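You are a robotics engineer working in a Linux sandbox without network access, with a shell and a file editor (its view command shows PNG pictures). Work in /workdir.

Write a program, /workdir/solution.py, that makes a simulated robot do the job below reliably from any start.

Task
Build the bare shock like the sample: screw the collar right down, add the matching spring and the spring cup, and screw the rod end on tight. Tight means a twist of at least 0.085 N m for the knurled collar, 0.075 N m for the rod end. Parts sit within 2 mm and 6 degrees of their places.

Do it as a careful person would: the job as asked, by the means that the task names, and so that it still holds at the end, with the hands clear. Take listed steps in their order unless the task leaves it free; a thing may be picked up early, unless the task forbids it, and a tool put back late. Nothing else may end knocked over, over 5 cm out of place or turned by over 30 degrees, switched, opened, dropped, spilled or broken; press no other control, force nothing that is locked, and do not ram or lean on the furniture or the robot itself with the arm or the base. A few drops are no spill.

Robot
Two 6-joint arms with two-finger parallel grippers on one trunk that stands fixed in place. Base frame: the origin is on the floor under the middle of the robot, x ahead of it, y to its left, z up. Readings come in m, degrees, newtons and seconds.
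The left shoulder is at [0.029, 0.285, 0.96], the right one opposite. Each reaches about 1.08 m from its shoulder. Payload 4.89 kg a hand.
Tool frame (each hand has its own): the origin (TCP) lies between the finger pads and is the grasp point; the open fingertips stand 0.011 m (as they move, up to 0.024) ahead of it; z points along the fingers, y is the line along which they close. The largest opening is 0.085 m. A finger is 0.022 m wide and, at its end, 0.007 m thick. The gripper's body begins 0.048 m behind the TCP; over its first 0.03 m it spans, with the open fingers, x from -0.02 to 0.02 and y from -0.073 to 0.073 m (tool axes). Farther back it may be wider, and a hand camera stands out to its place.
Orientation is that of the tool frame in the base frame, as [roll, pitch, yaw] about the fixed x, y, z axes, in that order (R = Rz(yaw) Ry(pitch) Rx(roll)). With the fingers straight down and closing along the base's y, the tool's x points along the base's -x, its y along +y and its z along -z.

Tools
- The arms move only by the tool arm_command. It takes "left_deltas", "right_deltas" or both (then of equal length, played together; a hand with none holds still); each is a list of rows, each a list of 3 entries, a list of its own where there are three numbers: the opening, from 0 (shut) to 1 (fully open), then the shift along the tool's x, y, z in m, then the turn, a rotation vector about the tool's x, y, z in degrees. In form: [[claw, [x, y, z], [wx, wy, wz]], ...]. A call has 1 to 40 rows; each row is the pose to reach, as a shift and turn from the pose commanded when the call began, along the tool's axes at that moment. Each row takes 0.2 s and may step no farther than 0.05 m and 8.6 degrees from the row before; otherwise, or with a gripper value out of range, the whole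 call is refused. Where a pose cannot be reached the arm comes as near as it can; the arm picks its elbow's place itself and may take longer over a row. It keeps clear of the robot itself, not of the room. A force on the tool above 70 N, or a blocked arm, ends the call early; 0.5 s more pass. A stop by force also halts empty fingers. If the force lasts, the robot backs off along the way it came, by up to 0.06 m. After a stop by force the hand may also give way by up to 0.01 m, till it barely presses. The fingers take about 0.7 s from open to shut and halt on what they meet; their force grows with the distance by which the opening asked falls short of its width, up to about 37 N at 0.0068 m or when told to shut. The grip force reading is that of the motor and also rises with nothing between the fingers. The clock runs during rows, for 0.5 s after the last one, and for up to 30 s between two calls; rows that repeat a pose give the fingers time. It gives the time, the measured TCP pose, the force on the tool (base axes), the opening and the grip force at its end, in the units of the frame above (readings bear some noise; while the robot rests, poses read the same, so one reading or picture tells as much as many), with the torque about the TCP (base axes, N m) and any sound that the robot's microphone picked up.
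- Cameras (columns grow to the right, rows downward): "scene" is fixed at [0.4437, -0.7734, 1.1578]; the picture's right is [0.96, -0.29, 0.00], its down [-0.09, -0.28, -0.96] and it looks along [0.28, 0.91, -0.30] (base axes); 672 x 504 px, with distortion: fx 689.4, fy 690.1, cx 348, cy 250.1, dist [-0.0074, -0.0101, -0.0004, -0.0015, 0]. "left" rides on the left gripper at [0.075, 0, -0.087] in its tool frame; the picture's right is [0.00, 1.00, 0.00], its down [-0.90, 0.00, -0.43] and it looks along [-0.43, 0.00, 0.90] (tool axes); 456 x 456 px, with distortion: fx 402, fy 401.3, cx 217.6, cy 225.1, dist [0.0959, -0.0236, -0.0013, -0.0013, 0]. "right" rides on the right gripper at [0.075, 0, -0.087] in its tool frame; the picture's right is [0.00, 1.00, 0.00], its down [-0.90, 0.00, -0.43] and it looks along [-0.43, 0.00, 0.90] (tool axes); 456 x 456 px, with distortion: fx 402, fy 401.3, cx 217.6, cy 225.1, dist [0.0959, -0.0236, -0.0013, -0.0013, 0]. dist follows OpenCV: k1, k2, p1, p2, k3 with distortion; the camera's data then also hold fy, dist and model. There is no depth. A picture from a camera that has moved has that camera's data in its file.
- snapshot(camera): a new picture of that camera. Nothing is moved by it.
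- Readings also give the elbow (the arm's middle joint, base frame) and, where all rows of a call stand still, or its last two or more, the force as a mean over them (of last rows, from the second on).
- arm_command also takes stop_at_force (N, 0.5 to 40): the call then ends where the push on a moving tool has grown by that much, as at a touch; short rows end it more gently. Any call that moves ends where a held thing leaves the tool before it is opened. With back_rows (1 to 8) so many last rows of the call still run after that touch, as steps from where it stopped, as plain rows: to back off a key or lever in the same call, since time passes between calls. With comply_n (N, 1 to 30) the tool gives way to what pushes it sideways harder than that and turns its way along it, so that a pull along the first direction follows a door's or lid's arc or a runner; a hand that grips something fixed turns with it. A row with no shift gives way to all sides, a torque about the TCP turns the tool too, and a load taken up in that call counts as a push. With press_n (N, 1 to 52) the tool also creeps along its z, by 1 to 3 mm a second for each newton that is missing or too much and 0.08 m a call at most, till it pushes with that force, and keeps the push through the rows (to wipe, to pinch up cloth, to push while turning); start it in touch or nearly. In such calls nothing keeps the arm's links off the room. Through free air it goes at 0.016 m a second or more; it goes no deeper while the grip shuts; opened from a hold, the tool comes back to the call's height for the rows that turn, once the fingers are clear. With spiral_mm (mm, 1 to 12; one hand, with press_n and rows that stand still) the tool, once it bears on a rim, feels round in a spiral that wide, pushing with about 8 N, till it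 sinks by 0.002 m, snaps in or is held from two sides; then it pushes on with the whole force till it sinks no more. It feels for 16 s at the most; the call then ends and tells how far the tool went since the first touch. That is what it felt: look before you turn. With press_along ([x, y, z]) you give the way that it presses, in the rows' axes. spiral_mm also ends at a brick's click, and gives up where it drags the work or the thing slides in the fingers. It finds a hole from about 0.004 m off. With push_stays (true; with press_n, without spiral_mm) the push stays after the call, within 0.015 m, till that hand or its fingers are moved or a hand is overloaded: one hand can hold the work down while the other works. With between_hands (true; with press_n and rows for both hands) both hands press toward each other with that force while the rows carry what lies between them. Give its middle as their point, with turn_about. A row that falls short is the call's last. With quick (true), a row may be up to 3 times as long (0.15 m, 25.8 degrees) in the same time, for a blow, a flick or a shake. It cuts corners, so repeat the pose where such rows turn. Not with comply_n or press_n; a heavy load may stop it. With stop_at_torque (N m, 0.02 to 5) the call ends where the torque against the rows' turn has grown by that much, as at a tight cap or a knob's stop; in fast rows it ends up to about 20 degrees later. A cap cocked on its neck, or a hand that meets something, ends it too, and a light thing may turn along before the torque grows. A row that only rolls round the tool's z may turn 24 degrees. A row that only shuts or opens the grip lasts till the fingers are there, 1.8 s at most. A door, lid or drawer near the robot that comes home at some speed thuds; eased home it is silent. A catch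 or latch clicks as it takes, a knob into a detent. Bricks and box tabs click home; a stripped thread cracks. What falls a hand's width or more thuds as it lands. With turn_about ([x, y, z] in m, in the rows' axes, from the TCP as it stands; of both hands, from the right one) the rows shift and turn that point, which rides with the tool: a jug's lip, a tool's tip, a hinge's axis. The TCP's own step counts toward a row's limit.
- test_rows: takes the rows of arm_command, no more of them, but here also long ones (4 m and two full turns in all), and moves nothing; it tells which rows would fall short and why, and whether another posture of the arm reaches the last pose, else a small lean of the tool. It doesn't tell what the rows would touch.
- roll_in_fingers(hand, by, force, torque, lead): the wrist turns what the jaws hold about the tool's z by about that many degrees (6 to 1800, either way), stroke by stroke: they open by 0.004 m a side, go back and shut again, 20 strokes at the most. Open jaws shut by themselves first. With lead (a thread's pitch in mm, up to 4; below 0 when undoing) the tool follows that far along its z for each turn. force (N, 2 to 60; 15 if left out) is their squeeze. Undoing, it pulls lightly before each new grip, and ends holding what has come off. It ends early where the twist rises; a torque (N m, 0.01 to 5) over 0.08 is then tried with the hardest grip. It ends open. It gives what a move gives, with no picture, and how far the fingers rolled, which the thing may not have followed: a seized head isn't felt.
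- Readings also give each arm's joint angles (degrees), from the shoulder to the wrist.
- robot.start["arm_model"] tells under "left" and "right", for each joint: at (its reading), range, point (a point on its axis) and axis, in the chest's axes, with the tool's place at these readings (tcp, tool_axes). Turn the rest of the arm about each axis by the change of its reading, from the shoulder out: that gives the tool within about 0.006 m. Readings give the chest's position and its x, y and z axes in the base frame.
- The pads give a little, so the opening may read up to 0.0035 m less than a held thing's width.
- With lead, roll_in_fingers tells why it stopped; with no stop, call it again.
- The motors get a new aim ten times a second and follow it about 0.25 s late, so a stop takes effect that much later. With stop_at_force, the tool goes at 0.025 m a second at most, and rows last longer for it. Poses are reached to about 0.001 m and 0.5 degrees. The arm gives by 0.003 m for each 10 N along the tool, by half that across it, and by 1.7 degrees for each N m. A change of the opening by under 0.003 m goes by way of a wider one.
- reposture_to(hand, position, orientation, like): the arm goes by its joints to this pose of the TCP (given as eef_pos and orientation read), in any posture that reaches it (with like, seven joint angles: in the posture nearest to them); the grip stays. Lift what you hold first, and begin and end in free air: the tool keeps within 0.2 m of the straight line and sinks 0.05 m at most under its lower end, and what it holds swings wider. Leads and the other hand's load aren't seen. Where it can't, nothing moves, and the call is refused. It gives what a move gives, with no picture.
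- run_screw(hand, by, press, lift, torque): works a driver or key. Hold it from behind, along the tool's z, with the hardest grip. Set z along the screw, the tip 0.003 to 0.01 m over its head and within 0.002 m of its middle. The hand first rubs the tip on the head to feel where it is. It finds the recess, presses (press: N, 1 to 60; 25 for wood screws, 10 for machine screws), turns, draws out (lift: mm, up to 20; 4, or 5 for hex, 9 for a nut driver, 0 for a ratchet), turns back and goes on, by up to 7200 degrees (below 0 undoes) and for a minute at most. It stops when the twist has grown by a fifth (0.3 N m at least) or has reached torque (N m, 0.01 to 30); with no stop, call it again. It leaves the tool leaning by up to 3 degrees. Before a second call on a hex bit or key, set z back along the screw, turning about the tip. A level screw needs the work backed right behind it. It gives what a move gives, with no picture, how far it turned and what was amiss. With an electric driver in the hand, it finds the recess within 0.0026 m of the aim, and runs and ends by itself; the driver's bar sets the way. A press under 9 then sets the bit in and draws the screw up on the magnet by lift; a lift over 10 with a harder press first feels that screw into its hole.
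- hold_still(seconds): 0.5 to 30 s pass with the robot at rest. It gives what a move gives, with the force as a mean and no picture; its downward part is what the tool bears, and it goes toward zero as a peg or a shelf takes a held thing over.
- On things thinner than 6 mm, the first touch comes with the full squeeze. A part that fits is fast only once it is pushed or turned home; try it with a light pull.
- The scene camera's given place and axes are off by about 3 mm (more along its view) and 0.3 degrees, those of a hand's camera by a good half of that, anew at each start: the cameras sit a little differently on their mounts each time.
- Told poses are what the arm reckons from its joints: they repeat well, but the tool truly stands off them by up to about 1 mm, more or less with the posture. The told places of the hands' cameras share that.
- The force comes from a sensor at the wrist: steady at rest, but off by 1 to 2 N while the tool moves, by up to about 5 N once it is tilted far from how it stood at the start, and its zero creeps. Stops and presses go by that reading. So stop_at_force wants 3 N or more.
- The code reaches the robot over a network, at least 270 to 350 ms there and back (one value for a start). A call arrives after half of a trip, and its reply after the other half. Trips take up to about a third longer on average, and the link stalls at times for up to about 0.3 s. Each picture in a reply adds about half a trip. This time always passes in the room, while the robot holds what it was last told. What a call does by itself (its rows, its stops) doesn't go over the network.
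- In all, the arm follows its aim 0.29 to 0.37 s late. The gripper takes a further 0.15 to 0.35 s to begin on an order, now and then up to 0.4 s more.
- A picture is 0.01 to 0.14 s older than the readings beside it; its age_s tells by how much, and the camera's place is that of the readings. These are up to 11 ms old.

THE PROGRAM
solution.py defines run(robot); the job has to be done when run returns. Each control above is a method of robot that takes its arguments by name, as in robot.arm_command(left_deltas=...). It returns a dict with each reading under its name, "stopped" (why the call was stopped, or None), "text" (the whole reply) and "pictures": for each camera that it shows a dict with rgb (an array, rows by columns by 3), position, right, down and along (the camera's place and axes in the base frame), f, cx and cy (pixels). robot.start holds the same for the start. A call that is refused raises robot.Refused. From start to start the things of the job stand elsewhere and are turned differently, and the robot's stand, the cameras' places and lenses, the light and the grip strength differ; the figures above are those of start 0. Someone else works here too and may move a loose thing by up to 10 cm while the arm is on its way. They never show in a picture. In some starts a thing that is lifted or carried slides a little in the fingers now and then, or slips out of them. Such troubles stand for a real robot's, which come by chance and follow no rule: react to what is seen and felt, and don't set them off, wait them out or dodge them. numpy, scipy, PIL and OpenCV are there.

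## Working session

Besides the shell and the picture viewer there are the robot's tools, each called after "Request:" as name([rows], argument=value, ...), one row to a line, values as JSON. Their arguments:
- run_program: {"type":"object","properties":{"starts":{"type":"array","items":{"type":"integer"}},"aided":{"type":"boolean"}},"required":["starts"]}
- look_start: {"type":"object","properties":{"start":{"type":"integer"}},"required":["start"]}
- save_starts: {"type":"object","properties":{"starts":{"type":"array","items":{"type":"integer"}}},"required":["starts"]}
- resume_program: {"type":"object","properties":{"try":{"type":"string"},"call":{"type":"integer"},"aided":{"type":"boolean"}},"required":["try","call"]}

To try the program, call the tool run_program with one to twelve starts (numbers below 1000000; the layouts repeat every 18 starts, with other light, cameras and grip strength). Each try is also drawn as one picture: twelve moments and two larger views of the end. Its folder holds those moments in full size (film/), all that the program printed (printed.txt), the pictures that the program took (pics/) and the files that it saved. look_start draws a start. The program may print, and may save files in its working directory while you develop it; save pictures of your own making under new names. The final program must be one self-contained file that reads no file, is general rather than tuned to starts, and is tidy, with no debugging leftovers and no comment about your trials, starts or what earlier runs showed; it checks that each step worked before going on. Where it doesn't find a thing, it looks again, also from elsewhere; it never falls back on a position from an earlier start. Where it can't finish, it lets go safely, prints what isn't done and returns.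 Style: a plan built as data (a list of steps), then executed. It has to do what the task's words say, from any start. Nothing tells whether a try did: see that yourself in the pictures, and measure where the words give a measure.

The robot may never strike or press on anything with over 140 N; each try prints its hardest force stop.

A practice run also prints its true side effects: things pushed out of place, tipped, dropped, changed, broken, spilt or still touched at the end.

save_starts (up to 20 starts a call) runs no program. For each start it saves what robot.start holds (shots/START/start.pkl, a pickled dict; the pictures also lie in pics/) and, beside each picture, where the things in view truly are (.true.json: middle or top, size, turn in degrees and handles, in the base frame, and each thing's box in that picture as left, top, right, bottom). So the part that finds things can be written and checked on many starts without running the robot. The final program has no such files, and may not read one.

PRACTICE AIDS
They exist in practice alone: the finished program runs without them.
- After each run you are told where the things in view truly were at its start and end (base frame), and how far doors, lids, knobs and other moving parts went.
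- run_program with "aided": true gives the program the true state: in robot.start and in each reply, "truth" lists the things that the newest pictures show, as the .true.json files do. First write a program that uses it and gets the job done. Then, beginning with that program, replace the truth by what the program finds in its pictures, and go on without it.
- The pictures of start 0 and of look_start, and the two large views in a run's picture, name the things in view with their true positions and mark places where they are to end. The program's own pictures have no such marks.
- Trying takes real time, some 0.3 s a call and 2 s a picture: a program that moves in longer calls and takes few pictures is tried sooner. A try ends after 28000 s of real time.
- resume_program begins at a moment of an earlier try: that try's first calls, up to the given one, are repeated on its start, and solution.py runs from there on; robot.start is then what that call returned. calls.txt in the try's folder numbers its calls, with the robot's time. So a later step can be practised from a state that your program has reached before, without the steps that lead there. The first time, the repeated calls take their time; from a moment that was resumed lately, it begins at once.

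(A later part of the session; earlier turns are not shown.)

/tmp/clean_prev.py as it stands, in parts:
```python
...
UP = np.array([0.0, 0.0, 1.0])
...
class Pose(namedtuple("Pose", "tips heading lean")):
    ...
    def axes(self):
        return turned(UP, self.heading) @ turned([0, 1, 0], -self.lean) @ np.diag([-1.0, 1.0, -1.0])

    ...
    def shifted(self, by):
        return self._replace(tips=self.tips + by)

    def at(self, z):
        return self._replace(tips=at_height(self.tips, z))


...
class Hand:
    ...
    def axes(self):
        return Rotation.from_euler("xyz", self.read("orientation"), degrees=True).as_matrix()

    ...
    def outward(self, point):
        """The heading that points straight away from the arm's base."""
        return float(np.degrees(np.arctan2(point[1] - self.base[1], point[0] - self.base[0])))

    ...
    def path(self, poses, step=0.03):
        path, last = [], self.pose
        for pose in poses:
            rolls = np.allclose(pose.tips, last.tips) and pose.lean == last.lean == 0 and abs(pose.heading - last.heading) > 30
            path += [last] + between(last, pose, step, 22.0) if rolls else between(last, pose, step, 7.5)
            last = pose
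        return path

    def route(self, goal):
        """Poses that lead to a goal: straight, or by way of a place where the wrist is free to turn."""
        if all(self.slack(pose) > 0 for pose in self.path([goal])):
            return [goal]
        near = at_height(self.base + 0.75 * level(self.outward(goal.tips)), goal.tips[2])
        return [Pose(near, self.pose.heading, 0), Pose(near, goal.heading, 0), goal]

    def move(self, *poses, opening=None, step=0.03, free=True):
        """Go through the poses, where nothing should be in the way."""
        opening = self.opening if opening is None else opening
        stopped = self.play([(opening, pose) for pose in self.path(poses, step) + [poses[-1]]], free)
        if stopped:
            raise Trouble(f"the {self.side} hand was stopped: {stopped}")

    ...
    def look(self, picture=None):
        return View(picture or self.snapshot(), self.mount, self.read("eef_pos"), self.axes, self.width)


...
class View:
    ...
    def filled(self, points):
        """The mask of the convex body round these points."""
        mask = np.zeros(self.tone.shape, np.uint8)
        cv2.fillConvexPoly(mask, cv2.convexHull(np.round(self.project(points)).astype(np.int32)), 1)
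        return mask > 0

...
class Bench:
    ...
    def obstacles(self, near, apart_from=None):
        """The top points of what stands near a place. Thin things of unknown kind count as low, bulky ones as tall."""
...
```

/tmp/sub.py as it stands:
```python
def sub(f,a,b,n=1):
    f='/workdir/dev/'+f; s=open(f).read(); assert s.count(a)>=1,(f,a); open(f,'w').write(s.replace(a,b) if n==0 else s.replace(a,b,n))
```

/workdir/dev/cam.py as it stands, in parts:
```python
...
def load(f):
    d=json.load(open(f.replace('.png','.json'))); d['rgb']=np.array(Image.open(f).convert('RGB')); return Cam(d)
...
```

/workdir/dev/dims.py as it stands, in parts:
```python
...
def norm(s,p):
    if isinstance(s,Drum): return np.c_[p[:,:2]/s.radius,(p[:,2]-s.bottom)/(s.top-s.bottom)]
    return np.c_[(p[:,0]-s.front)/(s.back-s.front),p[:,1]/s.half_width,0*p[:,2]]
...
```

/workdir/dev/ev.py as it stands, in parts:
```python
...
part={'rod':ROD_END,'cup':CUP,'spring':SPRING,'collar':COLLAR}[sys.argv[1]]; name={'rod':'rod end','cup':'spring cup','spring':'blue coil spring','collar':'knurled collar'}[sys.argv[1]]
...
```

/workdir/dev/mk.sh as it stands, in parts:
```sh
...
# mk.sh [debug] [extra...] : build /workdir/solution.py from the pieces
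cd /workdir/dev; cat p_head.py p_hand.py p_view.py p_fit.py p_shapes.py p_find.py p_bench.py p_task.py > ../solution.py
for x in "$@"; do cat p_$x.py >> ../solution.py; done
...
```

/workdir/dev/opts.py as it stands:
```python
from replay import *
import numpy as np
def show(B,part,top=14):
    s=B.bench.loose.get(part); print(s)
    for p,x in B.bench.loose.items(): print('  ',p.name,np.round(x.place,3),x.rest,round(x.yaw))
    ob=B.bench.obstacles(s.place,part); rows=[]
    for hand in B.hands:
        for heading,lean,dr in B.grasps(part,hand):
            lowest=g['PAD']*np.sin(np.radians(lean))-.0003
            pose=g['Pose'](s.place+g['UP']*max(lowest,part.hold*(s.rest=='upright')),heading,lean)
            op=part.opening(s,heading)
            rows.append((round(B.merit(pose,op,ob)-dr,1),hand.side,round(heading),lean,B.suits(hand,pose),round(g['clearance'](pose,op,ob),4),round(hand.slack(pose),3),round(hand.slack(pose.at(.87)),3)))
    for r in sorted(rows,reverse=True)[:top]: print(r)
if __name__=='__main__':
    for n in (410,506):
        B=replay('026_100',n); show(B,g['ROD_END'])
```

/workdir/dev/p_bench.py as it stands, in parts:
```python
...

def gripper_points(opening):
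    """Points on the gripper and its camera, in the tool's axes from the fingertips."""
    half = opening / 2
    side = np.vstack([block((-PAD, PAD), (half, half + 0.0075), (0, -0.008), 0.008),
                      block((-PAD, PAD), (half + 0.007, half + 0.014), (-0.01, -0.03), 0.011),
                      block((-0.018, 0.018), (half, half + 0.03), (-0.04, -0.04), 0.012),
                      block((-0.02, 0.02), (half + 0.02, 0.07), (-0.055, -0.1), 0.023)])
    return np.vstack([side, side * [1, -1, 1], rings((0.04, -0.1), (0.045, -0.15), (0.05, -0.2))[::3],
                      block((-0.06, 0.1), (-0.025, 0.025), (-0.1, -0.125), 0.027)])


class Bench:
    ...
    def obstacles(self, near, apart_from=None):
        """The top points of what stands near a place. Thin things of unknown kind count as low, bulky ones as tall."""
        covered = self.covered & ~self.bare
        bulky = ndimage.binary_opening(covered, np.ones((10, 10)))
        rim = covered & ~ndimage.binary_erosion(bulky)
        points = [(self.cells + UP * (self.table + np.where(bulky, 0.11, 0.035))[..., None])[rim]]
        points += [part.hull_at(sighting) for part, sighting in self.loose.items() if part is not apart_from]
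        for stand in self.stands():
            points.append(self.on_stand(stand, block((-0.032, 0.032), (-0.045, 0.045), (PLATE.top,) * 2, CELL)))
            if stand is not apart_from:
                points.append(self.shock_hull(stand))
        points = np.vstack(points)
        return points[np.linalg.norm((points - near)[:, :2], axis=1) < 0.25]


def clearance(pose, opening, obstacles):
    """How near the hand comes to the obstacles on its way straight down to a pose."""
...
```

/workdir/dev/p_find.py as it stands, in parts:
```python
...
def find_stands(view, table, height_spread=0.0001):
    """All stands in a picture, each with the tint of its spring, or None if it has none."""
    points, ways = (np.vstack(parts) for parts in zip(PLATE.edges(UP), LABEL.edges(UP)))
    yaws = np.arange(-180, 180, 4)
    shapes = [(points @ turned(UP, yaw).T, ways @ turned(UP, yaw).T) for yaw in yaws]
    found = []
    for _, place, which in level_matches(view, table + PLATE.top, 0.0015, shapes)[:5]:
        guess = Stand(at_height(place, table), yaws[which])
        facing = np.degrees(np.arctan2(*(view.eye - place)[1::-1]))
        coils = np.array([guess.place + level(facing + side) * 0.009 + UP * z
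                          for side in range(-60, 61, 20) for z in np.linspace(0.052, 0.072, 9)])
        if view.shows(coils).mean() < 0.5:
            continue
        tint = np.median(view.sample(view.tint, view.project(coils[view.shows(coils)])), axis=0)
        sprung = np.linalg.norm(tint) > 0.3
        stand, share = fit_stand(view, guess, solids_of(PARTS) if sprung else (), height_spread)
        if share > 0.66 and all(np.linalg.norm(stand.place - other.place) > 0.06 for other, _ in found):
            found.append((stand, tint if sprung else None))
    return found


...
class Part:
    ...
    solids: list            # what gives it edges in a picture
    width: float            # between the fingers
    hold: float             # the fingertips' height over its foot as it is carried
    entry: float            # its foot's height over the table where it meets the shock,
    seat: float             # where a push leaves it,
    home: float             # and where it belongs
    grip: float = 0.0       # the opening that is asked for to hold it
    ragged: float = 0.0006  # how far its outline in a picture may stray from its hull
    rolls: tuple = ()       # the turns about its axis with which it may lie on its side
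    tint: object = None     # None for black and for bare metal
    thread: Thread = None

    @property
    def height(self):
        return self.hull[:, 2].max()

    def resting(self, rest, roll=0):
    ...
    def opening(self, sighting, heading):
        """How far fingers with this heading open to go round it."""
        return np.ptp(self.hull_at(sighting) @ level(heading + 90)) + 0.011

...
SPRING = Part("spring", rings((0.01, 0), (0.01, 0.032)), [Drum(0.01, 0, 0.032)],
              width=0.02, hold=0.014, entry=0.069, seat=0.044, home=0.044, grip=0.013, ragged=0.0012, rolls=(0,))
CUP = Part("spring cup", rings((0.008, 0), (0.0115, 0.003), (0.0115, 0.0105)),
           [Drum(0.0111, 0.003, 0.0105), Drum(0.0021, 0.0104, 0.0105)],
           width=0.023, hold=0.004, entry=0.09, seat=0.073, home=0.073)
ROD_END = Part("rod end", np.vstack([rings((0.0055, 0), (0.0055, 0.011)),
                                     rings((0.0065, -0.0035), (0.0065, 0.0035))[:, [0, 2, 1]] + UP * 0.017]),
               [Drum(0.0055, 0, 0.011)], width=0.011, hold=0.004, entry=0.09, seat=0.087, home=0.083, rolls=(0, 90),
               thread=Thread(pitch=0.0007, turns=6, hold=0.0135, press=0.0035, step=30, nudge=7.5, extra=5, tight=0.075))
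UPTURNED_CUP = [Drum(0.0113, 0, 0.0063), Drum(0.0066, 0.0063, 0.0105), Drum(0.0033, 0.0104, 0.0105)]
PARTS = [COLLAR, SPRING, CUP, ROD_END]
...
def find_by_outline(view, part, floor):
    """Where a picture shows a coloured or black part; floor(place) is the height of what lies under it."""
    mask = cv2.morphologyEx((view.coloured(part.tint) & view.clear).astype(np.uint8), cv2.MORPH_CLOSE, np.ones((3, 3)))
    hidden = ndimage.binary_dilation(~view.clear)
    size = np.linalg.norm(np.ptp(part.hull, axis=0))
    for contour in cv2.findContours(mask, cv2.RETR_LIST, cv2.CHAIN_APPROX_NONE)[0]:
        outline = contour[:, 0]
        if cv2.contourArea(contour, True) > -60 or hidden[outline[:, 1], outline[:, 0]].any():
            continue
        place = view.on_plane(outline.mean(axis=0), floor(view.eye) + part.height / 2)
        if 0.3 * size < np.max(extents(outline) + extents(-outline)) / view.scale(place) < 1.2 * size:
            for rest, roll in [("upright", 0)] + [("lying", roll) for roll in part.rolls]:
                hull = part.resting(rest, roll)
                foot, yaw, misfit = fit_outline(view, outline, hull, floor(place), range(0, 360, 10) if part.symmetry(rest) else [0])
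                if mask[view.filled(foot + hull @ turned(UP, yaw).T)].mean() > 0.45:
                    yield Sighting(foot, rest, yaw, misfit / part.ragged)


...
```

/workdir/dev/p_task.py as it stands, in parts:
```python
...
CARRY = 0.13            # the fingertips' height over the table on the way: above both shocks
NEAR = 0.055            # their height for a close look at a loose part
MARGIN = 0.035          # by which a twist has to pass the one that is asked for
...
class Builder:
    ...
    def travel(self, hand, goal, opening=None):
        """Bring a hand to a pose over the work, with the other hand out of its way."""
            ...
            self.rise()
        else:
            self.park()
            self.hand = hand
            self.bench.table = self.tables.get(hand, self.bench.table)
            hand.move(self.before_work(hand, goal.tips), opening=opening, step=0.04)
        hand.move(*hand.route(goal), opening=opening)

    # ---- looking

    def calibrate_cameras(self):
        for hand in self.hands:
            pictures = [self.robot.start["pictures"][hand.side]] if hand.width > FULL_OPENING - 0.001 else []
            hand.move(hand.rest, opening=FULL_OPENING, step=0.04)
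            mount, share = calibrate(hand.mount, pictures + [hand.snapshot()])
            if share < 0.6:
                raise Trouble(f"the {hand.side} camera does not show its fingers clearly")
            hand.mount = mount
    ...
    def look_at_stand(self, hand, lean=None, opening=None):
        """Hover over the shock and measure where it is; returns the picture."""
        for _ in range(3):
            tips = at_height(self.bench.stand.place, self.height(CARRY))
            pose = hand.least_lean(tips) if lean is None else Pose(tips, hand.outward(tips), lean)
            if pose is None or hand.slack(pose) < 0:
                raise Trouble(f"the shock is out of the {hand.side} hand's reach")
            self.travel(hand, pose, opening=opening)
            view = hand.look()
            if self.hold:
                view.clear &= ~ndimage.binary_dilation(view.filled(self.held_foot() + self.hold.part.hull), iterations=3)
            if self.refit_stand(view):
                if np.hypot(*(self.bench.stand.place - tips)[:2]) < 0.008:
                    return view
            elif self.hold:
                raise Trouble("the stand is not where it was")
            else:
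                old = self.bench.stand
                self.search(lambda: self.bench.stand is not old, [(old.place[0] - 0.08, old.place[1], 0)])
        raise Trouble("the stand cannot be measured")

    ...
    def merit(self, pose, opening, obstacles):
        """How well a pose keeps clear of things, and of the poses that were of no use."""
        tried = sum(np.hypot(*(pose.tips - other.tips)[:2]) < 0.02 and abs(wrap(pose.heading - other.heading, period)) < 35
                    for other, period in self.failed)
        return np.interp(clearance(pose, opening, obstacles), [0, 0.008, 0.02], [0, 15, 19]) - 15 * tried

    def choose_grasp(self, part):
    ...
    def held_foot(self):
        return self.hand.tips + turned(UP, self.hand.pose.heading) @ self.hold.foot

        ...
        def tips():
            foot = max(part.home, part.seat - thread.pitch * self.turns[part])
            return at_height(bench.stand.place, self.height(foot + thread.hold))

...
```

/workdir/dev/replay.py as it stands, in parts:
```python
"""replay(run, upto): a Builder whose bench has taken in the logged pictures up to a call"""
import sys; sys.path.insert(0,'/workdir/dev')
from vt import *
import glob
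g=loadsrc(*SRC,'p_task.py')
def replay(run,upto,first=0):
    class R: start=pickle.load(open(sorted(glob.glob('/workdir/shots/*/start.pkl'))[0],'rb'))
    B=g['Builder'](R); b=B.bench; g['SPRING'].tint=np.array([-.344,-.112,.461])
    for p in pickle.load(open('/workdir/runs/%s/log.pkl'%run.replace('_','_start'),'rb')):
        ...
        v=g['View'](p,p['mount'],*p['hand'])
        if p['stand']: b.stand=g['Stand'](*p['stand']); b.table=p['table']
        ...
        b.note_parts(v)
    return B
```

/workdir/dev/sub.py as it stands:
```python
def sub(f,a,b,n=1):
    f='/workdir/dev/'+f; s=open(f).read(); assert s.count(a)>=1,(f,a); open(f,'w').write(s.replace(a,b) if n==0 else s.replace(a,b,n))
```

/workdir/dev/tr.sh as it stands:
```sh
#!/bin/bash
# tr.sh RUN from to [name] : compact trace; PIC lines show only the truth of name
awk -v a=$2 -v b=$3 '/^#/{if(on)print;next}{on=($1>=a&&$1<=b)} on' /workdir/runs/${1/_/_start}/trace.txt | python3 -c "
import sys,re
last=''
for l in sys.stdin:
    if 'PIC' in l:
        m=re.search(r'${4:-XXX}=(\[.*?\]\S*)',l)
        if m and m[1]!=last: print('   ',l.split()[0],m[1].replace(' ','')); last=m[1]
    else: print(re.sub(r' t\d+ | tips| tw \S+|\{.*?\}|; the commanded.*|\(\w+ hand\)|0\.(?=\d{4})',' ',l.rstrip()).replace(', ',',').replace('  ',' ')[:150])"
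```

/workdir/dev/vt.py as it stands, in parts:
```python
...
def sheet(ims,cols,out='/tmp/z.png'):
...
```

```bash
cd /workdir/dev; cat > /tmp/t2.py <<'E'
import sys; sys.path.insert(0,'/workdir/dev')
from replay import *
def near(B,part,heading,lean,place=None):
    s=B.bench.loose[part]; ob=B.bench.obstacles(s.place,part)
    lowest=g['PAD']*np.sin(np.radians(lean))-.0003
    pose=g['Pose'](s.place+g['UP']*lowest,heading,lean)
    pts=pose.tips+g['gripper_points'](part.opening(s,heading))@pose.axes.T
    gaps=pts[:,None]-ob; gaps[...,2]=np.maximum(gaps[...,2],0); d=np.linalg.norm(gaps,axis=2); i,j=np.unravel_index(d.argmin(),d.shape)
    print(s, d.min(), pts[i], ob[j], B.bench.stand)
def cmap(B,name):
    b=B.bench; im=np.zeros((*b.covered.shape,3),np.uint8); im[b.bare]=(90,90,90); im[b.covered&~b.bare]=(255,0,0); im[b.covered&b.bare]=(90,160,90)
    return cv2.resize(im[::-1],None,fx=3,fy=3,interpolation=0)
B=replay('026_100',410); near(B,g['ROD_END'],22,30); a=cmap(B,0)
B=replay('026_102',217); near(B,g['SPRING'],67,30); b=cmap(B,0)
for p,x in B.bench.loose.items(): print(p.name,x)
sheet([a,b],2)
E
python3 /tmp/t2.py; ./tr.sh 026_102 196 240 "blue coi" | cut -c1-140
```

```text
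Sighting(place=array([0.7683678 , 0.03243563, 0.74077844]), rest='lying', yaw=np.float64(201.50916393875067), misfit=0.7020339425155736) 0.0014920160314050937 [ 0.6394875  -0.04659877  0.80423161] [ 0.64       -0.048       0.85077844] Stand(place=array([0.87489676, 0.0200547 , 0.74077844]), yaw=np.float64(-0.24534509749235245))
Sighting(place=array([ 0.82255848, -0.04709497,  0.73961339]), rest='lying', yaw=np.float64(245.23462299555382), misfit=0.657390004063571) 0.001132868098836453 [ 0.79565237 -0.05036842  0.7462416 ] [ 0.79587862 -0.04925837  0.75061339] Stand(place=array([ 0.92594108, -0.02961074,  0.73964552]), yaw=np.float64(-0.605213816368896))
spring Sighting(place=array([ 0.82255848, -0.04709497,  0.73961339]), rest='lying', yaw=np.float64(245.23462299555382), misfit=0.657390004063571)
spring cup Sighting(place=array([0.85687498, 0.00820952, 0.73961339]), rest='upright', yaw=0.0, misfit=0.3200737563046542)
rod end Sighting(place=array([ 0.79714405, -0.04390593,  0.73961339]), rest='upright', yaw=np.float64(256.6983197259624), misfit=0.24173018923969164)
    196 [0.838,-0.107,0.756]/-17.0/0
197 r move<take<put_on  8382 - 1063 7945 hd 127.0 ln 12.0 w 0308 F [-0.6,-0.3,0.9] 
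198 r feel<descend<take  8375 - 1060 7534 hd 127.0 ln 12.0 w 0308 F [-0.6,-0.4,1.3]  
199 r grip<take<put_on  8375 - 1060 7535 hd 127.0 ln 12.0 w 0200 F [-0.4,-0.4,0.7] 
    200 [0.838,-0.106,0.756]/-17.0/0
201 r move<rise<travel  8374 - 1067 8698 hd 127.0 ln 12.0 w 0200 F [-0.7,-0.8,0.1] 
    202 [0.838,-0.107,0.872]/-17.0/0
203 r move<travel<look_at_stand  8934 - 0578 8709 hd 62.7 ln 12.3 w 0137 F [-0.4,-1.9,0.4]  stopped in row 11 : the held thing left the tool
## put the matching spring on: the right hand was stopped: stopped in row 11 : the held thing left the tool 
204 r move<travel<shock_shows  8893 - 0459 8687 hd 24.5 ln 26.1 w 0601 F [1.0,-2.7,0.0] 
    205 [0.823,-0.047,0.75]/-23.0/90
206 r move<travel<shock_shows  9066 - 0635 8697 hd 59.2 ln 26.2 w 0601 F [0.6,-1.8,0.7] 
208 r move<travel<shock_shows  8865 - 0219 8701 hd -10.7 ln 25.9 w 0601 F [0.3,-1.9,-0.2] 
210 r move<park<travel  4494 - 5239 1.0020 hd 0.1 ln -0.1 w 0601 F [0.0,0.0,0.1] 
211 l move<travel<search  6506 1203 9589 hd -27.0 ln 9.9 w 0852 F [0.7,0.9,1.4] 
212 l move<travel<search  7698 1208 9595 hd 0.0 ln -0.0 w 0852 F [-0.1,0.4,-0.1] 
214 l move<park<travel  4499 5249 9992 hd 0.1 ln 0.2 w 0852 F [0.6,0.0,0.9] 
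215 r move<travel<search  6519 - 0702 9591 hd 30.7 ln 9.8 w 0852 F [0.1,-1.3,0.6] 
216 r move<travel<search  7700 - 0704 9598 hd -0.2 ln -0.2 w 0852 F [-0.4,-0.4,0.4] 
218 r move<travel<look_at_part  8224 - 0487 8697 hd 65.0 ln 0.1 w 0316 F [-0.3,-0.3,0.5] 
220 r move<take<put_on  8218 - 0480 8705 hd 67.5 ln 30.1 w 0316 F [1.0,-2.9,0.6] 
221 r feel<descend<take  8220 - 0481 7603 hd 67.6 ln 30.1 w 0312 F [1.1,-2.8,2.3]  stopped in row 24 : the force on the tool changed by as m
## put the matching spring on: the hand met something on its way down
222 r move<rise<let_go  8213 - 0481 8694 hd 67.5 ln 30.0 w 0316 F [0.7,-2.7,-0.3] 
223 r move<travel<shock_shows  8898 - 0454 8689 hd 24.4 ln 25.9 w 0605 F [1.3,-2.2,-0.3] 
225 r move<travel<shock_shows  9059 - 0640 8697 hd 59.1 ln 26.2 w 0605 F [0.4,-2.0,0.4] 
227 r move<travel<shock_shows  8868 - 0219 8694 hd -10.6 ln 26.2 w 0605 F [1.1,-1.8,-0.2] 
229 r move<travel<look_at_part  8216 - 0469 8702 hd 157.7 ln 0.1 w 0436 F [-0.1,0.4,0.4] 
231 r move<take<put_on  8216 - 0467 8689 hd 158.8 ln 0.1 w 0436 F [0.2,-0.1,-0.2] 
232 r feel<descend<take  8210 - 0465 7400 hd 158.8 ln 0.1 w 0436 F [0.0,-0.5,0.5]  
233 r grip<take<put_on  8211 - 0465 7401 hd 158.8 ln 0.1 w 0320 F [0.2,-0.9,0.5] 
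    234 [0.823,-0.047,0.75]/-22.0/90
235 r move<rise<travel  8210 - 0465 8697 hd 158.8 ln 0.1 w 0320 F [0.0,-0.1,0.3] 
    236 [0.823,-0.047,0.876]/-21.0/90
237 r move<travel<set_down  8562 - 1063 8701 hd -98.3 ln 0.2 w 0320 F [0.0,0.0,0.5] 
    238 [0.857,-0.106,0.876]/82.0/90
239 r feel<set_down<take  8568 - 1065 7444 hd -98.7 ln -0.2 w 0320 F [-0.3,-0.1,1.6]  stopped in row 28 : the force on the tool changed by a
    240 [0.858,-0.106,0.75]/81.0/90
```

View /tmp/z.png

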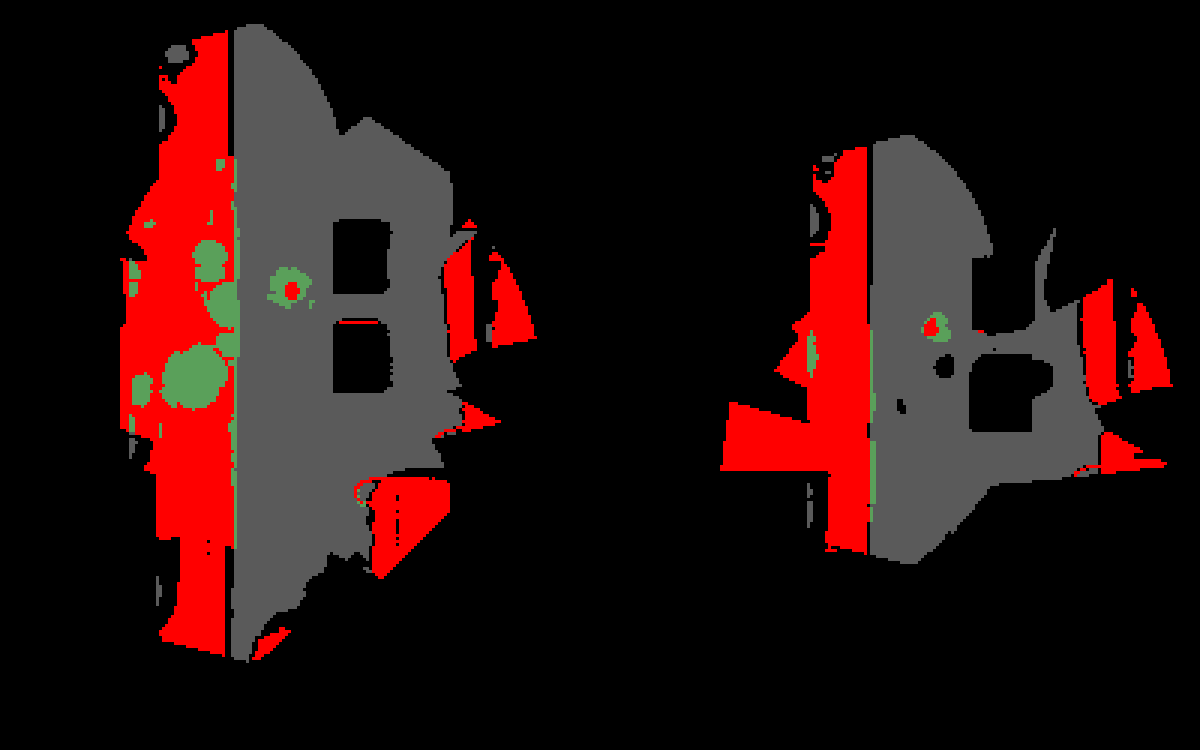

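```bash
cd /workdir/dev; python3 slips.py 0 | cut -c1-200
```

```text
010_start42 155 t337 spring cup move<travel<look_a row 2 stop 0.8514 0.0148 0.8660 | before [0.851, 0.015, 0.796] y-107 t0 | after [0.846, 0.023, 0.745] y-111 t0 @159 False
012_start48 169 t357 blue coil spring move<travel<look_a row 9 stop 0.8518 -0.0878 0.8710 | before [0.81, -0.119, 0.871] y12 t0 | after [0.841, -0.157, 0.756] y35 t180 @173 False
014_start57 42 t93 rod end feel<set_down<take row 16 stop 0.7507 -0.0977 0.8028 | before [0.75, -0.097, 0.874] y-20 t92 | after [0.76, -0.057, 0.752] y172 t0 @43 False
015_start45 136 t303 rod end move<rise<topple row 1 stop 0.8051 0.0159 0.7745 | before - | after False
015_start57 23 t52 spring cup move<travel<set_do row 20 stop 0.7329 -0.0924 0.8710 | before [0.694, -0.084, 0.874] y21 t1 | after [0.725, -0.095, 0.745] y-90 t0 @27 False
015_start57 58 (not held)
015_start57 67 (not held)
015_start57 85 t201 blue coil spring move<topple row 5 stop 0.7330 0.1145 0.7748 | before [0.734, 0.117, 0.871] y175 t130 | after False
015_start61 40 (not held)
015_start61 91 t216 blue coil spring move<travel<set_do row 17 stop 0.7076 0.0673 0.8695 | before - | after [0.702, 0.078, 0.756] y59 t180 @137 False
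016_start61 121 t280 rod end move<travel<set_do row 14 stop 0.8133 -0.0636 0.8678 | before [0.812, -0.061, 0.869] y128 t93 | after [0.954, -0.125, 0.745] y159 t92 @124 False
018_start85 23 t54 knurled collar move<travel<look_a row 5 stop 0.8659 -0.0963 0.8717 | before [0.859, -0.136, 0.871] y-171 t0 | after [0.959, -0.136, 0.744] y-74 t0 @25 False
018_start85 45 (not held)
018_start85 68 (not held)
018_start87 101 t196 blue coil spring move<travel<look_a row 6 stop 0.8268 0.0700 0.8693 | before [0.714, 0.076, 0.872] y1 t0 | after [0.747, 0.074, 0.756] y4 t0 @103 False
019_start74 278 (not held)
019_start74 315 (not held)
019_start86 119 (not held)
019_start86 133 (not held)
019_start86 143 (not held)
019_start86 153 (not held)
019_start86 163 (not held)
019_start86 173 (not held)
019_start86 183 (not held)
026_start100 156 t315 rod end move<travel<look_a row 8 stop 0.8208 -0.0234 0.8716 | before [0.759, -0.074, 0.878] y71 t0 | after [0.8, 0.101, 0.752] y-98 t175 @158 False
026_start102 179 t364 blue coil spring move<travel<look_a row 10 stop 0.8558 -0.0832 0.8692 | before [0.809, -0.12, 0.872] y12 t0 | after [0.838, -0.107, 0.756] y-17 t0 @181 False
026_start102 203 t423 blue coil spring move<travel<look_a row 11 stop 0.8934 -0.0578 0.8709 | before [0.838, -0.107, 0.872] y-17 t0 | after [0.823, -0.047, 0.75] y-23 t90 @205 False
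026_start102 253 (not held)
026_start92 133 t271 spring cup move<travel<look_a row 6 stop 0.8771 0.0697 0.8709 | before [0.768, 0.004, 0.872] y-85 t0 | after [0.155, 0.052, 0.005] y114 t180 @135 False
```

```bash
cd /workdir; ls runs/026_start100 | head; python3 - <<'E'
import json,glob
for s in (0,5,12):
    f=glob.glob(f'/workdir/shots/{s}/pics/*scene*.true.json')
    if not f: continue
    t=json.load(open(f[0])); t=t if isinstance(t,list) else t.get('things',t)
    print(s)
    for x in t: print('  ',x['name'],x.get('centre',x.get('top')),x.get('size'))
E
```

```text
calls.txt
film
film.png
log.pkl
pics
printed.txt
solution.py
trace.txt
0
   blue coil spring [0.749, -0.038, 0.756] [0.02, 0.02, 0.032]
   spring cup [0.715, -0.083, 0.745] [0.023, 0.023, 0.011]
   knurled collar [0.851, -0.107, 0.744] [0.025, 0.025, 0.008]
   rod end [0.749, -0.149, 0.752] [0.013, 0.011, 0.024]
   yellow coil spring [0.737, 0.058, 0.756] [0.02, 0.02, 0.032]
   sample shock [0.826, 0.105, 0.794] [0.09, 0.064, 0.107]
   left tow shackle [0.772, -0.36, 0.827] None
   left front truck wheel [0.704, -0.456, 0.793] None
   right tow shackle [0.828, -0.36, 0.827] None
   shock stand [0.826, -0.03, 0.785] [0.09, 0.064, 0.09]
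   temperature dial [0.862, -0.302, 0.816] None
   sandpaper sheet [0.783, -0.296, 0.741] None
   throttle lever [0.99, 0.079, 0.796] None
   model truck [0.8, -0.61, 0.834] [0.505, 0.208, 0.116]
   transmitter power switch [0.978, 0.042, 0.78] None
   soldering station switch [0.844, -0.254, 0.762] None
5
   blue coil spring [0.741, -0.037, 0.756] [0.02, 0.02, 0.032]
   spring cup [0.796, 0.049, 0.745] [0.023, 0.023, 0.011]
   knurled collar [0.821, -0.099, 0.744] [0.025, 0.025, 0.008]
   rod end [0.89, -0.095, 0.752] [0.013, 0.011, 0.024]
   left tow shackle [0.822, -0.31, 0.827] None
   left front truck wheel [0.754, -0.406, 0.793] None
   left steering knuckle [0.78, -0.403, 0.795] None
   right tow shackle [0.878, -0.31, 0.827] None
   tie rod [0.838, -0.374, 0.806] None
   sandpaper sheet [0.833, -0.246, 0.741] None
   temperature dial [0.912, -0.252, 0.816] None
   soldering station switch [0.894, -0.204, 0.762] None
   yellow coil spring [0.787, 0.108, 0.756] [0.02, 0.02, 0.032]
   soldering station [1.017, -0.25, 0.794] [0.191, 0.258, 0.108]
   model truck [0.85, -0.56, 0.834] [0.505, 0.208, 0.116]
12
   blue coil spring [0.81, -0.119, 0.756] [0.02, 0.02, 0.032]
   spring cup [0.857, 0.008, 0.745] [0.023, 0.023, 0.011]
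   knurled collar [0.857, -0.107, 0.744] [0.025, 0.025, 0.008]
   rod end [0.798, -0.044, 0.752] [0.013, 0.011, 0.024]
   left front truck wheel [0.804, -0.456, 0.793] None
   left tow shackle [0.872, -0.36, 0.827] None
   left steering knuckle [0.83, -0.453, 0.795] None
   tie rod [0.888, -0.424, 0.806] None
   right tow shackle [0.928, -0.36, 0.827] None
   yellow coil spring [0.837, 0.058, 0.756] [0.02, 0.02, 0.032]
   truck body shell [0.9, -0.633, 0.892] [0.512, 0.211, 0.159]
   model truck [0.9, -0.61, 0.834] [0.505, 0.208, 0.116]
   battery pack [0.878, -0.64, 0.834] [0.09, 0.034, 0.024]
   temperature dial [0.962, -0.302, 0.816] None
   sandpaper sheet [0.883, -0.296, 0.741] None
```

View /workdir/start0/pics/000_scene.png

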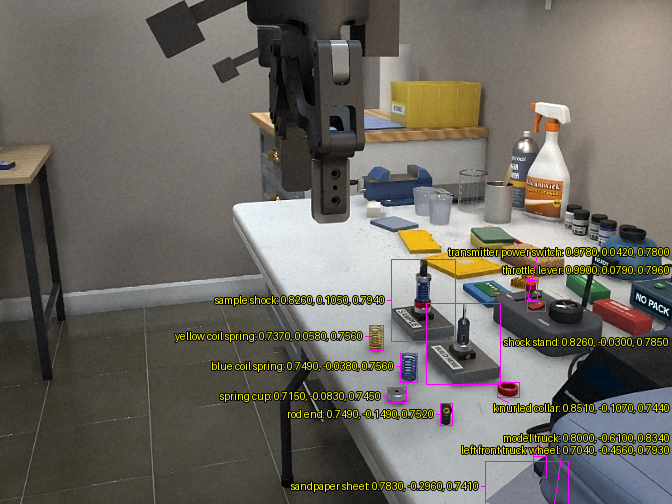

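```bash
cd /workdir/dev; cp p_task.py /tmp/p_task_026.py; cp p_bench.py /tmp/p_bench_026.py; cp p_find.py /tmp/p_find_026.py; python3 - <<'E'
from sub import sub
sub('p_bench.py',"""        covered = self.covered & ~self.bare
        bulky""","""        covered, bare = self.covered & ~self.bare, (self.bare & ~self.covered).sum(axis=0)
        covered[:, :np.argmax(bare > bare.max() / 2) + 2] = False       # what is dark in front of the table is the floor
        bulky""")
sub('p_task.py',"[0, 0.008, 0.02], [0, 15, 19])","[0.001, 0.004, 0.008, 0.02], [-15, 9, 15, 19])")
sub('p_task.py',"""NEAR = 0.055 ""","""LOW = 0.045             # that of a carried part's foot where only other parts are under it
NEAR = 0.055 """)
sub('p_task.py',"# their height for a close look at a loose part","# that of the fingertips for a close look at a loose part")
sub('p_task.py',"""    # ---- looking
""","""    def carry(self, goal):
        \"\"\"Bring the held part to a pose over the work, no higher on the way than it takes to pass over things.\"\"\"
        hand, top, foot = self.hand, goal.tips[2], UP * self.hold.part.hold
        heights = np.linspace(self.height(LOW) + foot[2], top, 9)
        obstacles = self.bench.obstacles((hand.pose.tips + goal.tips) / 2)
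        path = [hand.pose, *hand.path(hand.route(goal), 0.02)]
        needs = [next((z for z in heights if clearance(pose.at(z).shifted(-foot), hand.width, obstacles) > 0.018), top)
                 for pose in path]
        hand.move(*(pose.at(z) for pose, z in zip(path, ndimage.maximum_filter1d(needs, 3))), goal, step=0.025)

    # ---- looking
""")
sub('p_task.py',"""            self.travel(hand, pose, opening=opening)
            view = hand.look()
            if self.hold:
                view.clear &= ~ndimage.binary_dilation(view.filled(self.held_foot() + self.hold.part.hull), iterations=3)
""","""            if self.hold:
                self.carry(pose)
                view = hand.look()
                view.clear &= ~ndimage.binary_dilation(view.filled(self.held_foot() + self.hold.part.hull), iterations=3)
            else:
                self.travel(hand, pose, opening=opening)
                view = hand.look()
""")
E
cat ev.py
```

```text
"""ev.py PART [patch.py] : score the finder of one part on all logged pictures"""
import sys; sys.path.insert(0,'/workdir/dev')
from vt import *
import glob, multiprocessing as mp
cv2.setNumThreads(1)
g=loadsrc(*SRC)
for f in sys.argv[2:]:
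    if f.endswith('.py'): exec(open(f).read(),g)
globals().update({k:v for k,v in g.items() if not k.startswith('__')})
part={'rod':ROD_END,'cup':CUP,'spring':SPRING,'collar':COLLAR}[sys.argv[1]]; name={'rod':'rod end','cup':'spring cup','spring':'blue coil spring','collar':'knurled collar'}[sys.argv[1]]
SPRING.tint=np.array([-.344,-.112,.461])
FIX={('015_start45','rod end'):(141,160,dict(centre=[.8213,.0348,.746],tilt=87,yaw=0)),('015_start61','rod end'):(114,136,dict(centre=[.72,-.019,.746],tilt=87,yaw=0))}
def one(f):
    L=pickle.load(open(f,'rb')); r=f.split('/')[-2]; out=[]; seen=set()
    for p in L:
        t=p['truth'].get(name); fx=FIX.get((r,name))
        if fx and fx[0]<=p['n']<=fx[1]: t=fx[2]
        if r=='014_start50' and p['n']>25 or not t or not p.get('stand') or not p['tag'].startswith('look') or t['centre'][2]>.758: continue
        key=(tuple(np.round(p['hand'][0],2)),round(p['pose'][1]/5),tuple(t['centre']))
        if key in seen: continue
        seen.add(key)
        v=View(p,p['mount'],*p['hand']); b=Bench(); b.table=p['table']; b.stand=Stand(*p['stand']); b.sample=p['sample'] and Stand(*p['sample'])
        for s in b.stands(): v.clear&=~v.filled(b.shock_hull(s))
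        c=np.array(t['centre']); vis=v.shows(c+rings((.013,-.012),(.013,.012))).all()
        S=sorted(find_cup(v,b.table,b.floor) if part is CUP else find_by_outline(v,part,b.floor),key=lambda s:s.misfit)
        false=[s.misfit for s in S if np.hypot(*(s.place-c)[:2])>.02 and s.misfit<1.2]
        S=[s for s in S if np.hypot(*(s.place-c)[:2])<.02]
        rest='upright' if t['tilt']<20 or t['tilt']>160 and part is not CUP else 'upturned' if t['tilt']>160 else 'lying'
        good=next((s for s in S if s.rest==rest),None); bad=next((s for s in S if s.rest!=rest),None)
        out.append(dict(r=r[:3]+'_'+r[9:],n=p['n'],near='look_at_part<take' in p['tag'] or 'look_at_part<topple' in p['tag'],vis=vis,rest=rest,false=false,good=good and good.misfit,bad=bad and bad.misfit,err=good and np.hypot(*(good.place-c)[:2])*1000,yaw=good and good.yaw,tyaw=t['yaw']))
    return out
R=sum(mp.Pool(os.cpu_count()).map(one,sorted(glob.glob('/workdir/runs/0[1-9][0-9]_start*/log.pkl'))),[])
pickle.dump(R,open('/tmp/ev.pkl','wb'))
for rest in ('upright','lying','upturned'):
  for near in (0,1):
    A=[x for x in R if x['rest']==rest and x['near']==near and (x['vis'] or x['good'])]
    if not A: continue
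    G=[x for x in A if x['good'] is not None and x['good']<1]; W=[x for x in A if x['bad'] is not None and x['bad']<min(1,x['good'] or 9)]
    print(rest,'near' if near else 'far ','n',len(A),'found',len(G),'wrong rest',len(W),'misfit p50/p90 %.2f %.2f'%tuple(np.percentile([x['good'] for x in G] or [0],[50,90])),'err p50/p90/max %.1f %.1f %.1f'%tuple(np.percentile([x['err'] for x in G] or [0],[50,90,100])),
      'yaw p90 %.0f'%np.percentile([abs(wrap(x['yaw']-x['tyaw'],180)) for x in G] or [0],90) if part is ROD_END and rest=='upright' else '')
    if '-v' in sys.argv: print('     ',' '.join('%s:%d(%s/%s)'%(x['r'],x['n'],x['good'] and round(x['good'],2),x['bad'] and round(x['bad'],2)) for x in A if x not in G or x in W)[:900])
print('false',[(x['r'],x['n'],np.round(x['false'],2).tolist()) for x in R if x['false']][:12])
```

```bash
cd /workdir/dev; python3 ev.py rod -v > /tmp/ev_before.txt 2>&1; python3 - <<'E'
from sub import sub
sub('p_task.py',"path = [hand.pose, *hand.path","path = [hand.pose, hand.pose, *hand.path")
sub('p_find.py',"    rolls: tuple = ()       # the turns about its axis with which it may lie on its side","    fallen: tuple = ()      # how else than upright its outline may show it resting, with the turn about its axis")
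sub('p_find.py',"grip=0.013, ragged=0.0012, rolls=(0,))","grip=0.013, ragged=0.0012,\n              fallen=((\"lying\", 0),))")
sub('p_find.py',"home=0.083, rolls=(0, 90),\n","home=0.083,\n               fallen=((\"lying\", 0), (\"lying\", 90), (\"upturned\", 0)),\n")
sub('p_find.py','[("upright", 0)] + [("lying", roll) for roll in part.rolls]','(("upright", 0), *part.fallen)')
sub('ev.py',"t['tilt']>160 and part is not CUP else","t['tilt']>160 and part not in (CUP,ROD_END) else")
E
cat /tmp/ev_before.txt; time python3 ev.py rod -v
```

```text
upright far  n 138 found 112 wrong rest 5 misfit p50/p90 0.47 0.75 err p50/p90/max 0.8 1.5 2.1 yaw p90 7
      014_57:94(2.12/1.9) 014_57:102(3.85/2.62) 014_57:112(3.49/3.24) 014_57:116(1.95/3.71) 014_57:288(None/None) 014_57:732(1.28/2.64) 014_57:746(1.43/2.63) 014_57:896(1.77/2.27) 015_45:25(1.01/0.84) 018_79:149(1.11/1.41) 020_74:103(0.68/0.65) 026_100:164(2.25/None) 026_100:168(1.13/1.25) 026_100:172(None/None) 026_100:178(None/None) 026_100:182(3.12/1.28) 026_100:190(1.9/None) 026_100:192(1.04/0.77) 026_100:196(None/None) 026_100:210(2.43/1.12) 026_100:212(1.43/0.78) 026_100:222(None/None) 026_100:244(None/None) 026_100:264(3.22/1.3) 026_100:272(2.06/None) 026_100:278(None/None) 026_100:360(1.51/1.07) 026_92:103(0.74/0.69)
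upright near n 105 found 95 wrong rest 3 misfit p50/p90 0.30 0.75 err p50/p90/max 0.7 1.4 1.9 yaw p90 8
      010_42:13(0.33/0.26) 014_57:121(3.26/2.63) 014_57:359(2.32/2.2) 015_58:18(0.77/0.51) 018_87:136(0.9/0.68) 018_88:16(1.29/3.99) 026_100:194(4.03/1.34) 026_100:219(None/None) 026_100:241(1.17/2.63) 026_100:276(1.78/2.66) 026_100:299(None/None) 026_100:315(1.02/1.3) 026_100:327(2.75/2.16)
lying far  n 97 found 80 wrong rest 2 misfit p50/p90 0.54 0.75 err p50/p90/max 0.7 1.4 2.7 
      014_45:60(None/None) 015_61:126(1.07/3.07) 015_61:160(1.29/3.0) 016_58:32(1.61/2.75) 016_58:34(1.16/3.87) 016_58:38(1.31/2.24) 016_58:46(1.91/3.93) 016_58:48(1.55/2.04) 016_58:56(1.4/2.59) 016_58:72(1.57/2.01) 016_61:30(None/None) 016_61:54(None/2.8) 016_61:86(3.06/1.2) 016_61:140(None/None) 016_61:189(None/None) 016_61:239(None/None) 016_61:277(None/None) 026_92:165(0.86/0.59) 026_92:507(0.76/0.56)
lying near n 78 found 65 wrong rest 0 misfit p50/p90 0.44 0.70 err p50/p90/max 0.7 1.3 2.4 
      015_61:123(1.2/2.12) 015_61:141(1.57/3.65) 016_58:54(1.58/2.02) 016_58:78(1.41/2.2) 016_58:84(1.52/2.09) 016_58:89(1.66/2.06) 016_58:100(1.05/3.92) 016_61:52(1.38/1.54) 016_61:161(None/None) 016_61:244(None/None) 026_92:285(1.42/4.33) 026_92:385(1.38/4.37) 026_92:441(1.06/3.79)
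false [('016_58', 46, [1.12]), ('026_100', 176, [1.11]), ('026_92', 135, [1.2]), ('026_92', 159, [0.95, 0.98])]
upright far  n 119 found 109 wrong rest 6 misfit p50/p90 0.46 0.75 err p50/p90/max 0.8 1.5 2.1 yaw p90 5
      014_57:94(2.12/1.9) 014_57:102(3.85/2.62) 014_57:112(3.49/3.24) 014_57:116(1.95/1.85) 014_57:124(0.71/0.59) 014_57:158(0.97/0.6) 014_57:208(0.85/0.83) 014_57:288(None/None) 014_57:732(1.28/1.34) 014_57:746(1.43/1.43) 014_57:896(1.77/1.88) 015_45:25(1.01/0.84) 018_79:149(1.11/1.14) 020_74:103(0.68/0.65) 026_92:103(0.74/0.69)
upright near n 93 found 90 wrong rest 4 misfit p50/p90 0.30 0.54 err p50/p90/max 0.7 1.4 1.9 yaw p90 6
      010_42:13(0.33/0.26) 012_54:130(0.91/0.86) 014_57:121(3.26/2.63) 014_57:359(2.32/2.2) 015_58:18(0.77/0.51) 018_87:136(0.9/0.68) 018_88:16(1.29/1.4)
lying far  n 97 found 80 wrong rest 2 misfit p50/p90 0.54 0.75 err p50/p90/max 0.7 1.4 2.7 
      014_45:60(None/None) 015_61:126(1.07/3.07) 015_61:160(1.29/3.0) 016_58:32(1.61/2.75) 016_58:34(1.16/3.87) 016_58:38(1.31/1.98) 016_58:46(1.91/3.93) 016_58:48(1.55/2.04) 016_58:56(1.4/2.59) 016_58:72(1.57/2.01) 016_61:30(None/None) 016_61:54(None/2.8) 016_61:86(3.06/1.2) 016_61:140(None/None) 016_61:189(None/None) 016_61:239(None/None) 016_61:277(None/None) 026_92:165(0.86/0.59) 026_92:507(0.76/0.56)
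lying near n 78 found 65 wrong rest 0 misfit p50/p90 0.44 0.70 err p50/p90/max 0.7 1.3 2.4 
      015_61:123(1.2/2.12) 015_61:141(1.57/3.65) 016_58:54(1.58/1.95) 016_58:78(1.41/2.2) 016_58:84(1.52/2.01) 016_58:89(1.66/2.0) 016_58:100(1.05/3.88) 016_61:52(1.38/1.54) 016_61:161(None/None) 016_61:244(None/None) 026_92:285(1.42/4.33) 026_92:385(1.38/4.37) 026_92:441(1.06/3.79)
upturned far  n 19 found 3 wrong rest 3 misfit p50/p90 0.64 0.91 err p50/p90/max 0.5 1.0 1.1 
      026_100:164(None/2.25) 026_100:168(1.14/1.13) 026_100:172(None/None) 026_100:178(None/None) 026_100:182(3.02/1.28) 026_100:190(1.27/1.9) 026_100:192(1.21/0.77) 026_100:196(None/None) 026_100:202(0.98/0.88) 026_100:210(2.25/1.12) 026_100:212(1.27/0.78) 026_100:222(None/None) 026_100:244(None/None) 026_100:264(3.1/1.3) 026_100:272(1.18/2.06) 026_100:278(None/None) 026_100:360(1.54/1.07)
upturned near n 12 found 6 wrong rest 3 misfit p50/p90 0.76 0.85 err p50/p90/max 0.7 0.9 0.9 
      026_100:194(3.85/1.34) 026_100:205(0.73/0.73) 026_100:219(None/None) 026_100:235(0.79/0.77) 026_100:276(1.86/1.78) 026_100:299(None/None) 026_100:315(1.06/1.02) 026_100:323(0.82/0.8) 026_100:327(2.81/2.16)
false [('016_58', 46, [1.12]), ('026_100', 176, [1.11]), ('026_92', 135, [1.2]), ('026_92', 159, [0.95, 0.98])]
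real	1m12.542s
user	2m20.486s
sys	0m0.752s
```

```bash
cd /workdir/dev; cp /tmp/p_find_026.py p_find.py; python3 - <<'E'
from sub import sub
sub('ev.py',"t['tilt']>160 and part not in (CUP,ROD_END) else","t['tilt']>160 and part is not CUP else")
E
python3 opts.py | head -8; cat > /tmp/t3.py <<'E'
import sys; sys.path.insert(0,'/workdir/dev')
from opts import *
B=replay('026_102',217); show(B,g['SPRING'],6)
# dry run of carry
import time
for run,n in (('026_102',20),('026_100',20),('026_92',20)):
  B=replay(run,n)
  for part in g['PARTS']:
    if part not in B.bench.loose: continue
    hand,grasp=B.choose_grasp(part); hand.pose=grasp; B.hand=hand; B.hold=g['Hold'](part,np.zeros(3),grasp); s=B.bench.loose.pop(part)
    tips=g['at_height'](B.bench.stand.place,B.height(g['CARRY']))
    def mv(*poses,step=.03,**k):
        P=hand.path(poses,step); print(run,part.name,hand.side,'hd %.0f->%.0f ln %d'%(grasp.heading,P[-1].heading,grasp.lean),len(P),'rows',' '.join('%.0f/%.0f'%(np.hypot(*(p.tips-tips)[:2])*1000,(p.tips[2]-B.bench.table)*1000) for p in P))
    hand.move=mv; t=time.time(); B.carry(g['Pose'](tips,hand.outward(tips),grasp.lean)); print('   %.2fs'%(time.time()-t))
E
python3 /tmp/t3.py
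```

```text
Sighting(place=array([0.7683678 , 0.03243563, 0.74077844]), rest='lying', yaw=np.float64(201.50916393875067), misfit=0.7020339425155736)
   rod end [0.768 0.032 0.741] lying 202
(np.float64(18.8), 'right', 22, 30, np.True_, 0.02, np.float64(0.205), np.float64(0.199))
(np.float64(18.0), 'left', 22, 30, np.True_, 0.02, np.float64(0.193), np.float64(0.184))
(np.float64(11.0), 'right', 22, 0, np.True_, 0.02, np.float64(0.086), np.float64(0.066))
(np.float64(11.0), 'left', 22, 0, np.True_, 0.02, np.float64(0.119), np.float64(0.099))
(np.float64(11.0), 'left', -158, 0, np.True_, 0.02, np.float64(0.119), np.float64(0.099))
(np.float64(8.0), 'right', 112, 0, np.True_, 0.02, np.float64(0.086), np.float64(0.066))
Sighting(place=array([ 0.82255848, -0.04709497,  0.73961339]), rest='lying', yaw=np.float64(245.23462299555382), misfit=0.657390004063571)
   spring [ 0.823 -0.047  0.74 ] lying 245
   spring cup [0.857 0.008 0.74 ] upright 0
   rod end [ 0.797 -0.044  0.74 ] upright 257
(np.float64(5.3), 'right', 155, 0, np.True_, 0.0119, np.float64(0.077), np.float64(0.058))
(np.float64(5.3), 'right', -25, 0, np.True_, 0.0119, np.float64(0.077), np.float64(0.058))
(np.float64(5.3), 'left', -25, 0, np.True_, 0.0119, np.float64(0.032), np.float64(0.013))
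(np.float64(-15.8), 'right', 65, 30, np.True_, 0.0005, np.float64(0.174), np.float64(0.164))
(np.float64(-16.7), 'left', -115, 30, np.True_, 0.0007, np.float64(0.038), np.float64(0.024))
(np.float64(-16.9), 'left', 65, 30, np.False_, 0.0005, np.float64(0.007), np.float64(-0.006))
026_102 collar right hd 22->24 ln 12 16 rows 104/25 104/47 104/47 92/47 81/47 69/47 58/47 46/47 35/47 23/47 12/47 0/47 0/68 0/89 0/109 0/130
   0.11s
026_102 spring right hd 22->24 ln 12 16 rows 147/37 147/59 147/59 132/59 117/59 103/59 88/59 73/59 59/59 44/59 29/59 15/59 0/59 0/83 0/106 0/130
   0.11s
026_102 spring cup right hd 28->24 ln 12 19 rows 78/23 78/41 78/59 78/79 78/100 68/110 58/110 49/110 39/110 29/110 19/110 10/100 6/83 3/66 0/49 0/69 0/90 0/110 0/130
   0.36s
026_102 rod end right hd 9->24 ln 12 17 rows 130/27 130/49 130/49 117/49 104/49 91/49 78/49 65/49 52/49 39/49 26/49 13/49 0/49 0/69 0/90 0/110 0/130
   0.10s
026_100 collar left hd -3->-26 ln 2 15 rows 105/25 105/47 105/47 93/68 87/89 81/109 70/109 58/120 47/120 35/120 23/120 12/109 0/99 0/114 0/130
   0.32s
026_100 spring left hd -42->-26 ln 2 14 rows 90/36 90/59 90/59 79/68 68/68 56/68 45/68 34/68 23/68 11/68 0/68 0/89 0/109 0/130
   0.13s
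026_100 spring cup left hd -24->-26 ln 2 18 rows 183/26 183/49 183/49 168/49 152/49 137/59 122/59 107/59 91/59 76/59 61/59 46/59 30/59 15/59 0/59 0/83 0/106 0/130
   0.16s
026_100 rod end left hd -108->-26 ln 2 17 rows 150/27 150/49 150/49 136/49 122/49 109/69 102/84 95/100 82/120 68/120 54/120 41/120 27/120 14/120 0/100 0/115 0/130
   0.33s
026_92 collar left hd -44->-23 ln 12 15 rows 118/24 118/47 118/47 105/47 92/68 78/78 72/94 65/109 52/109 39/109 26/109 13/109 0/99 0/114 0/130
   0.33s
026_92 spring left hd -9->-23 ln 0 14 rows 74/32 74/50 74/68 74/68 64/68 53/59 43/59 32/59 21/59 11/59 0/59 0/83 0/106 0/130
   0.10s
026_92 spring cup left hd -30->-23 ln 0 15 rows 126/27 126/49 126/49 112/49 98/69 91/90 84/110 70/110 56/120 42/120 28/120 14/110 0/100 0/115 0/130
   0.29s
026_92 rod end left hd -72->-23 ln 0 14 rows 107/27 107/49 107/69 95/90 83/110 71/120 59/120 47/120 36/120 24/120 12/110 0/100 0/115 0/130
   0.35s
```

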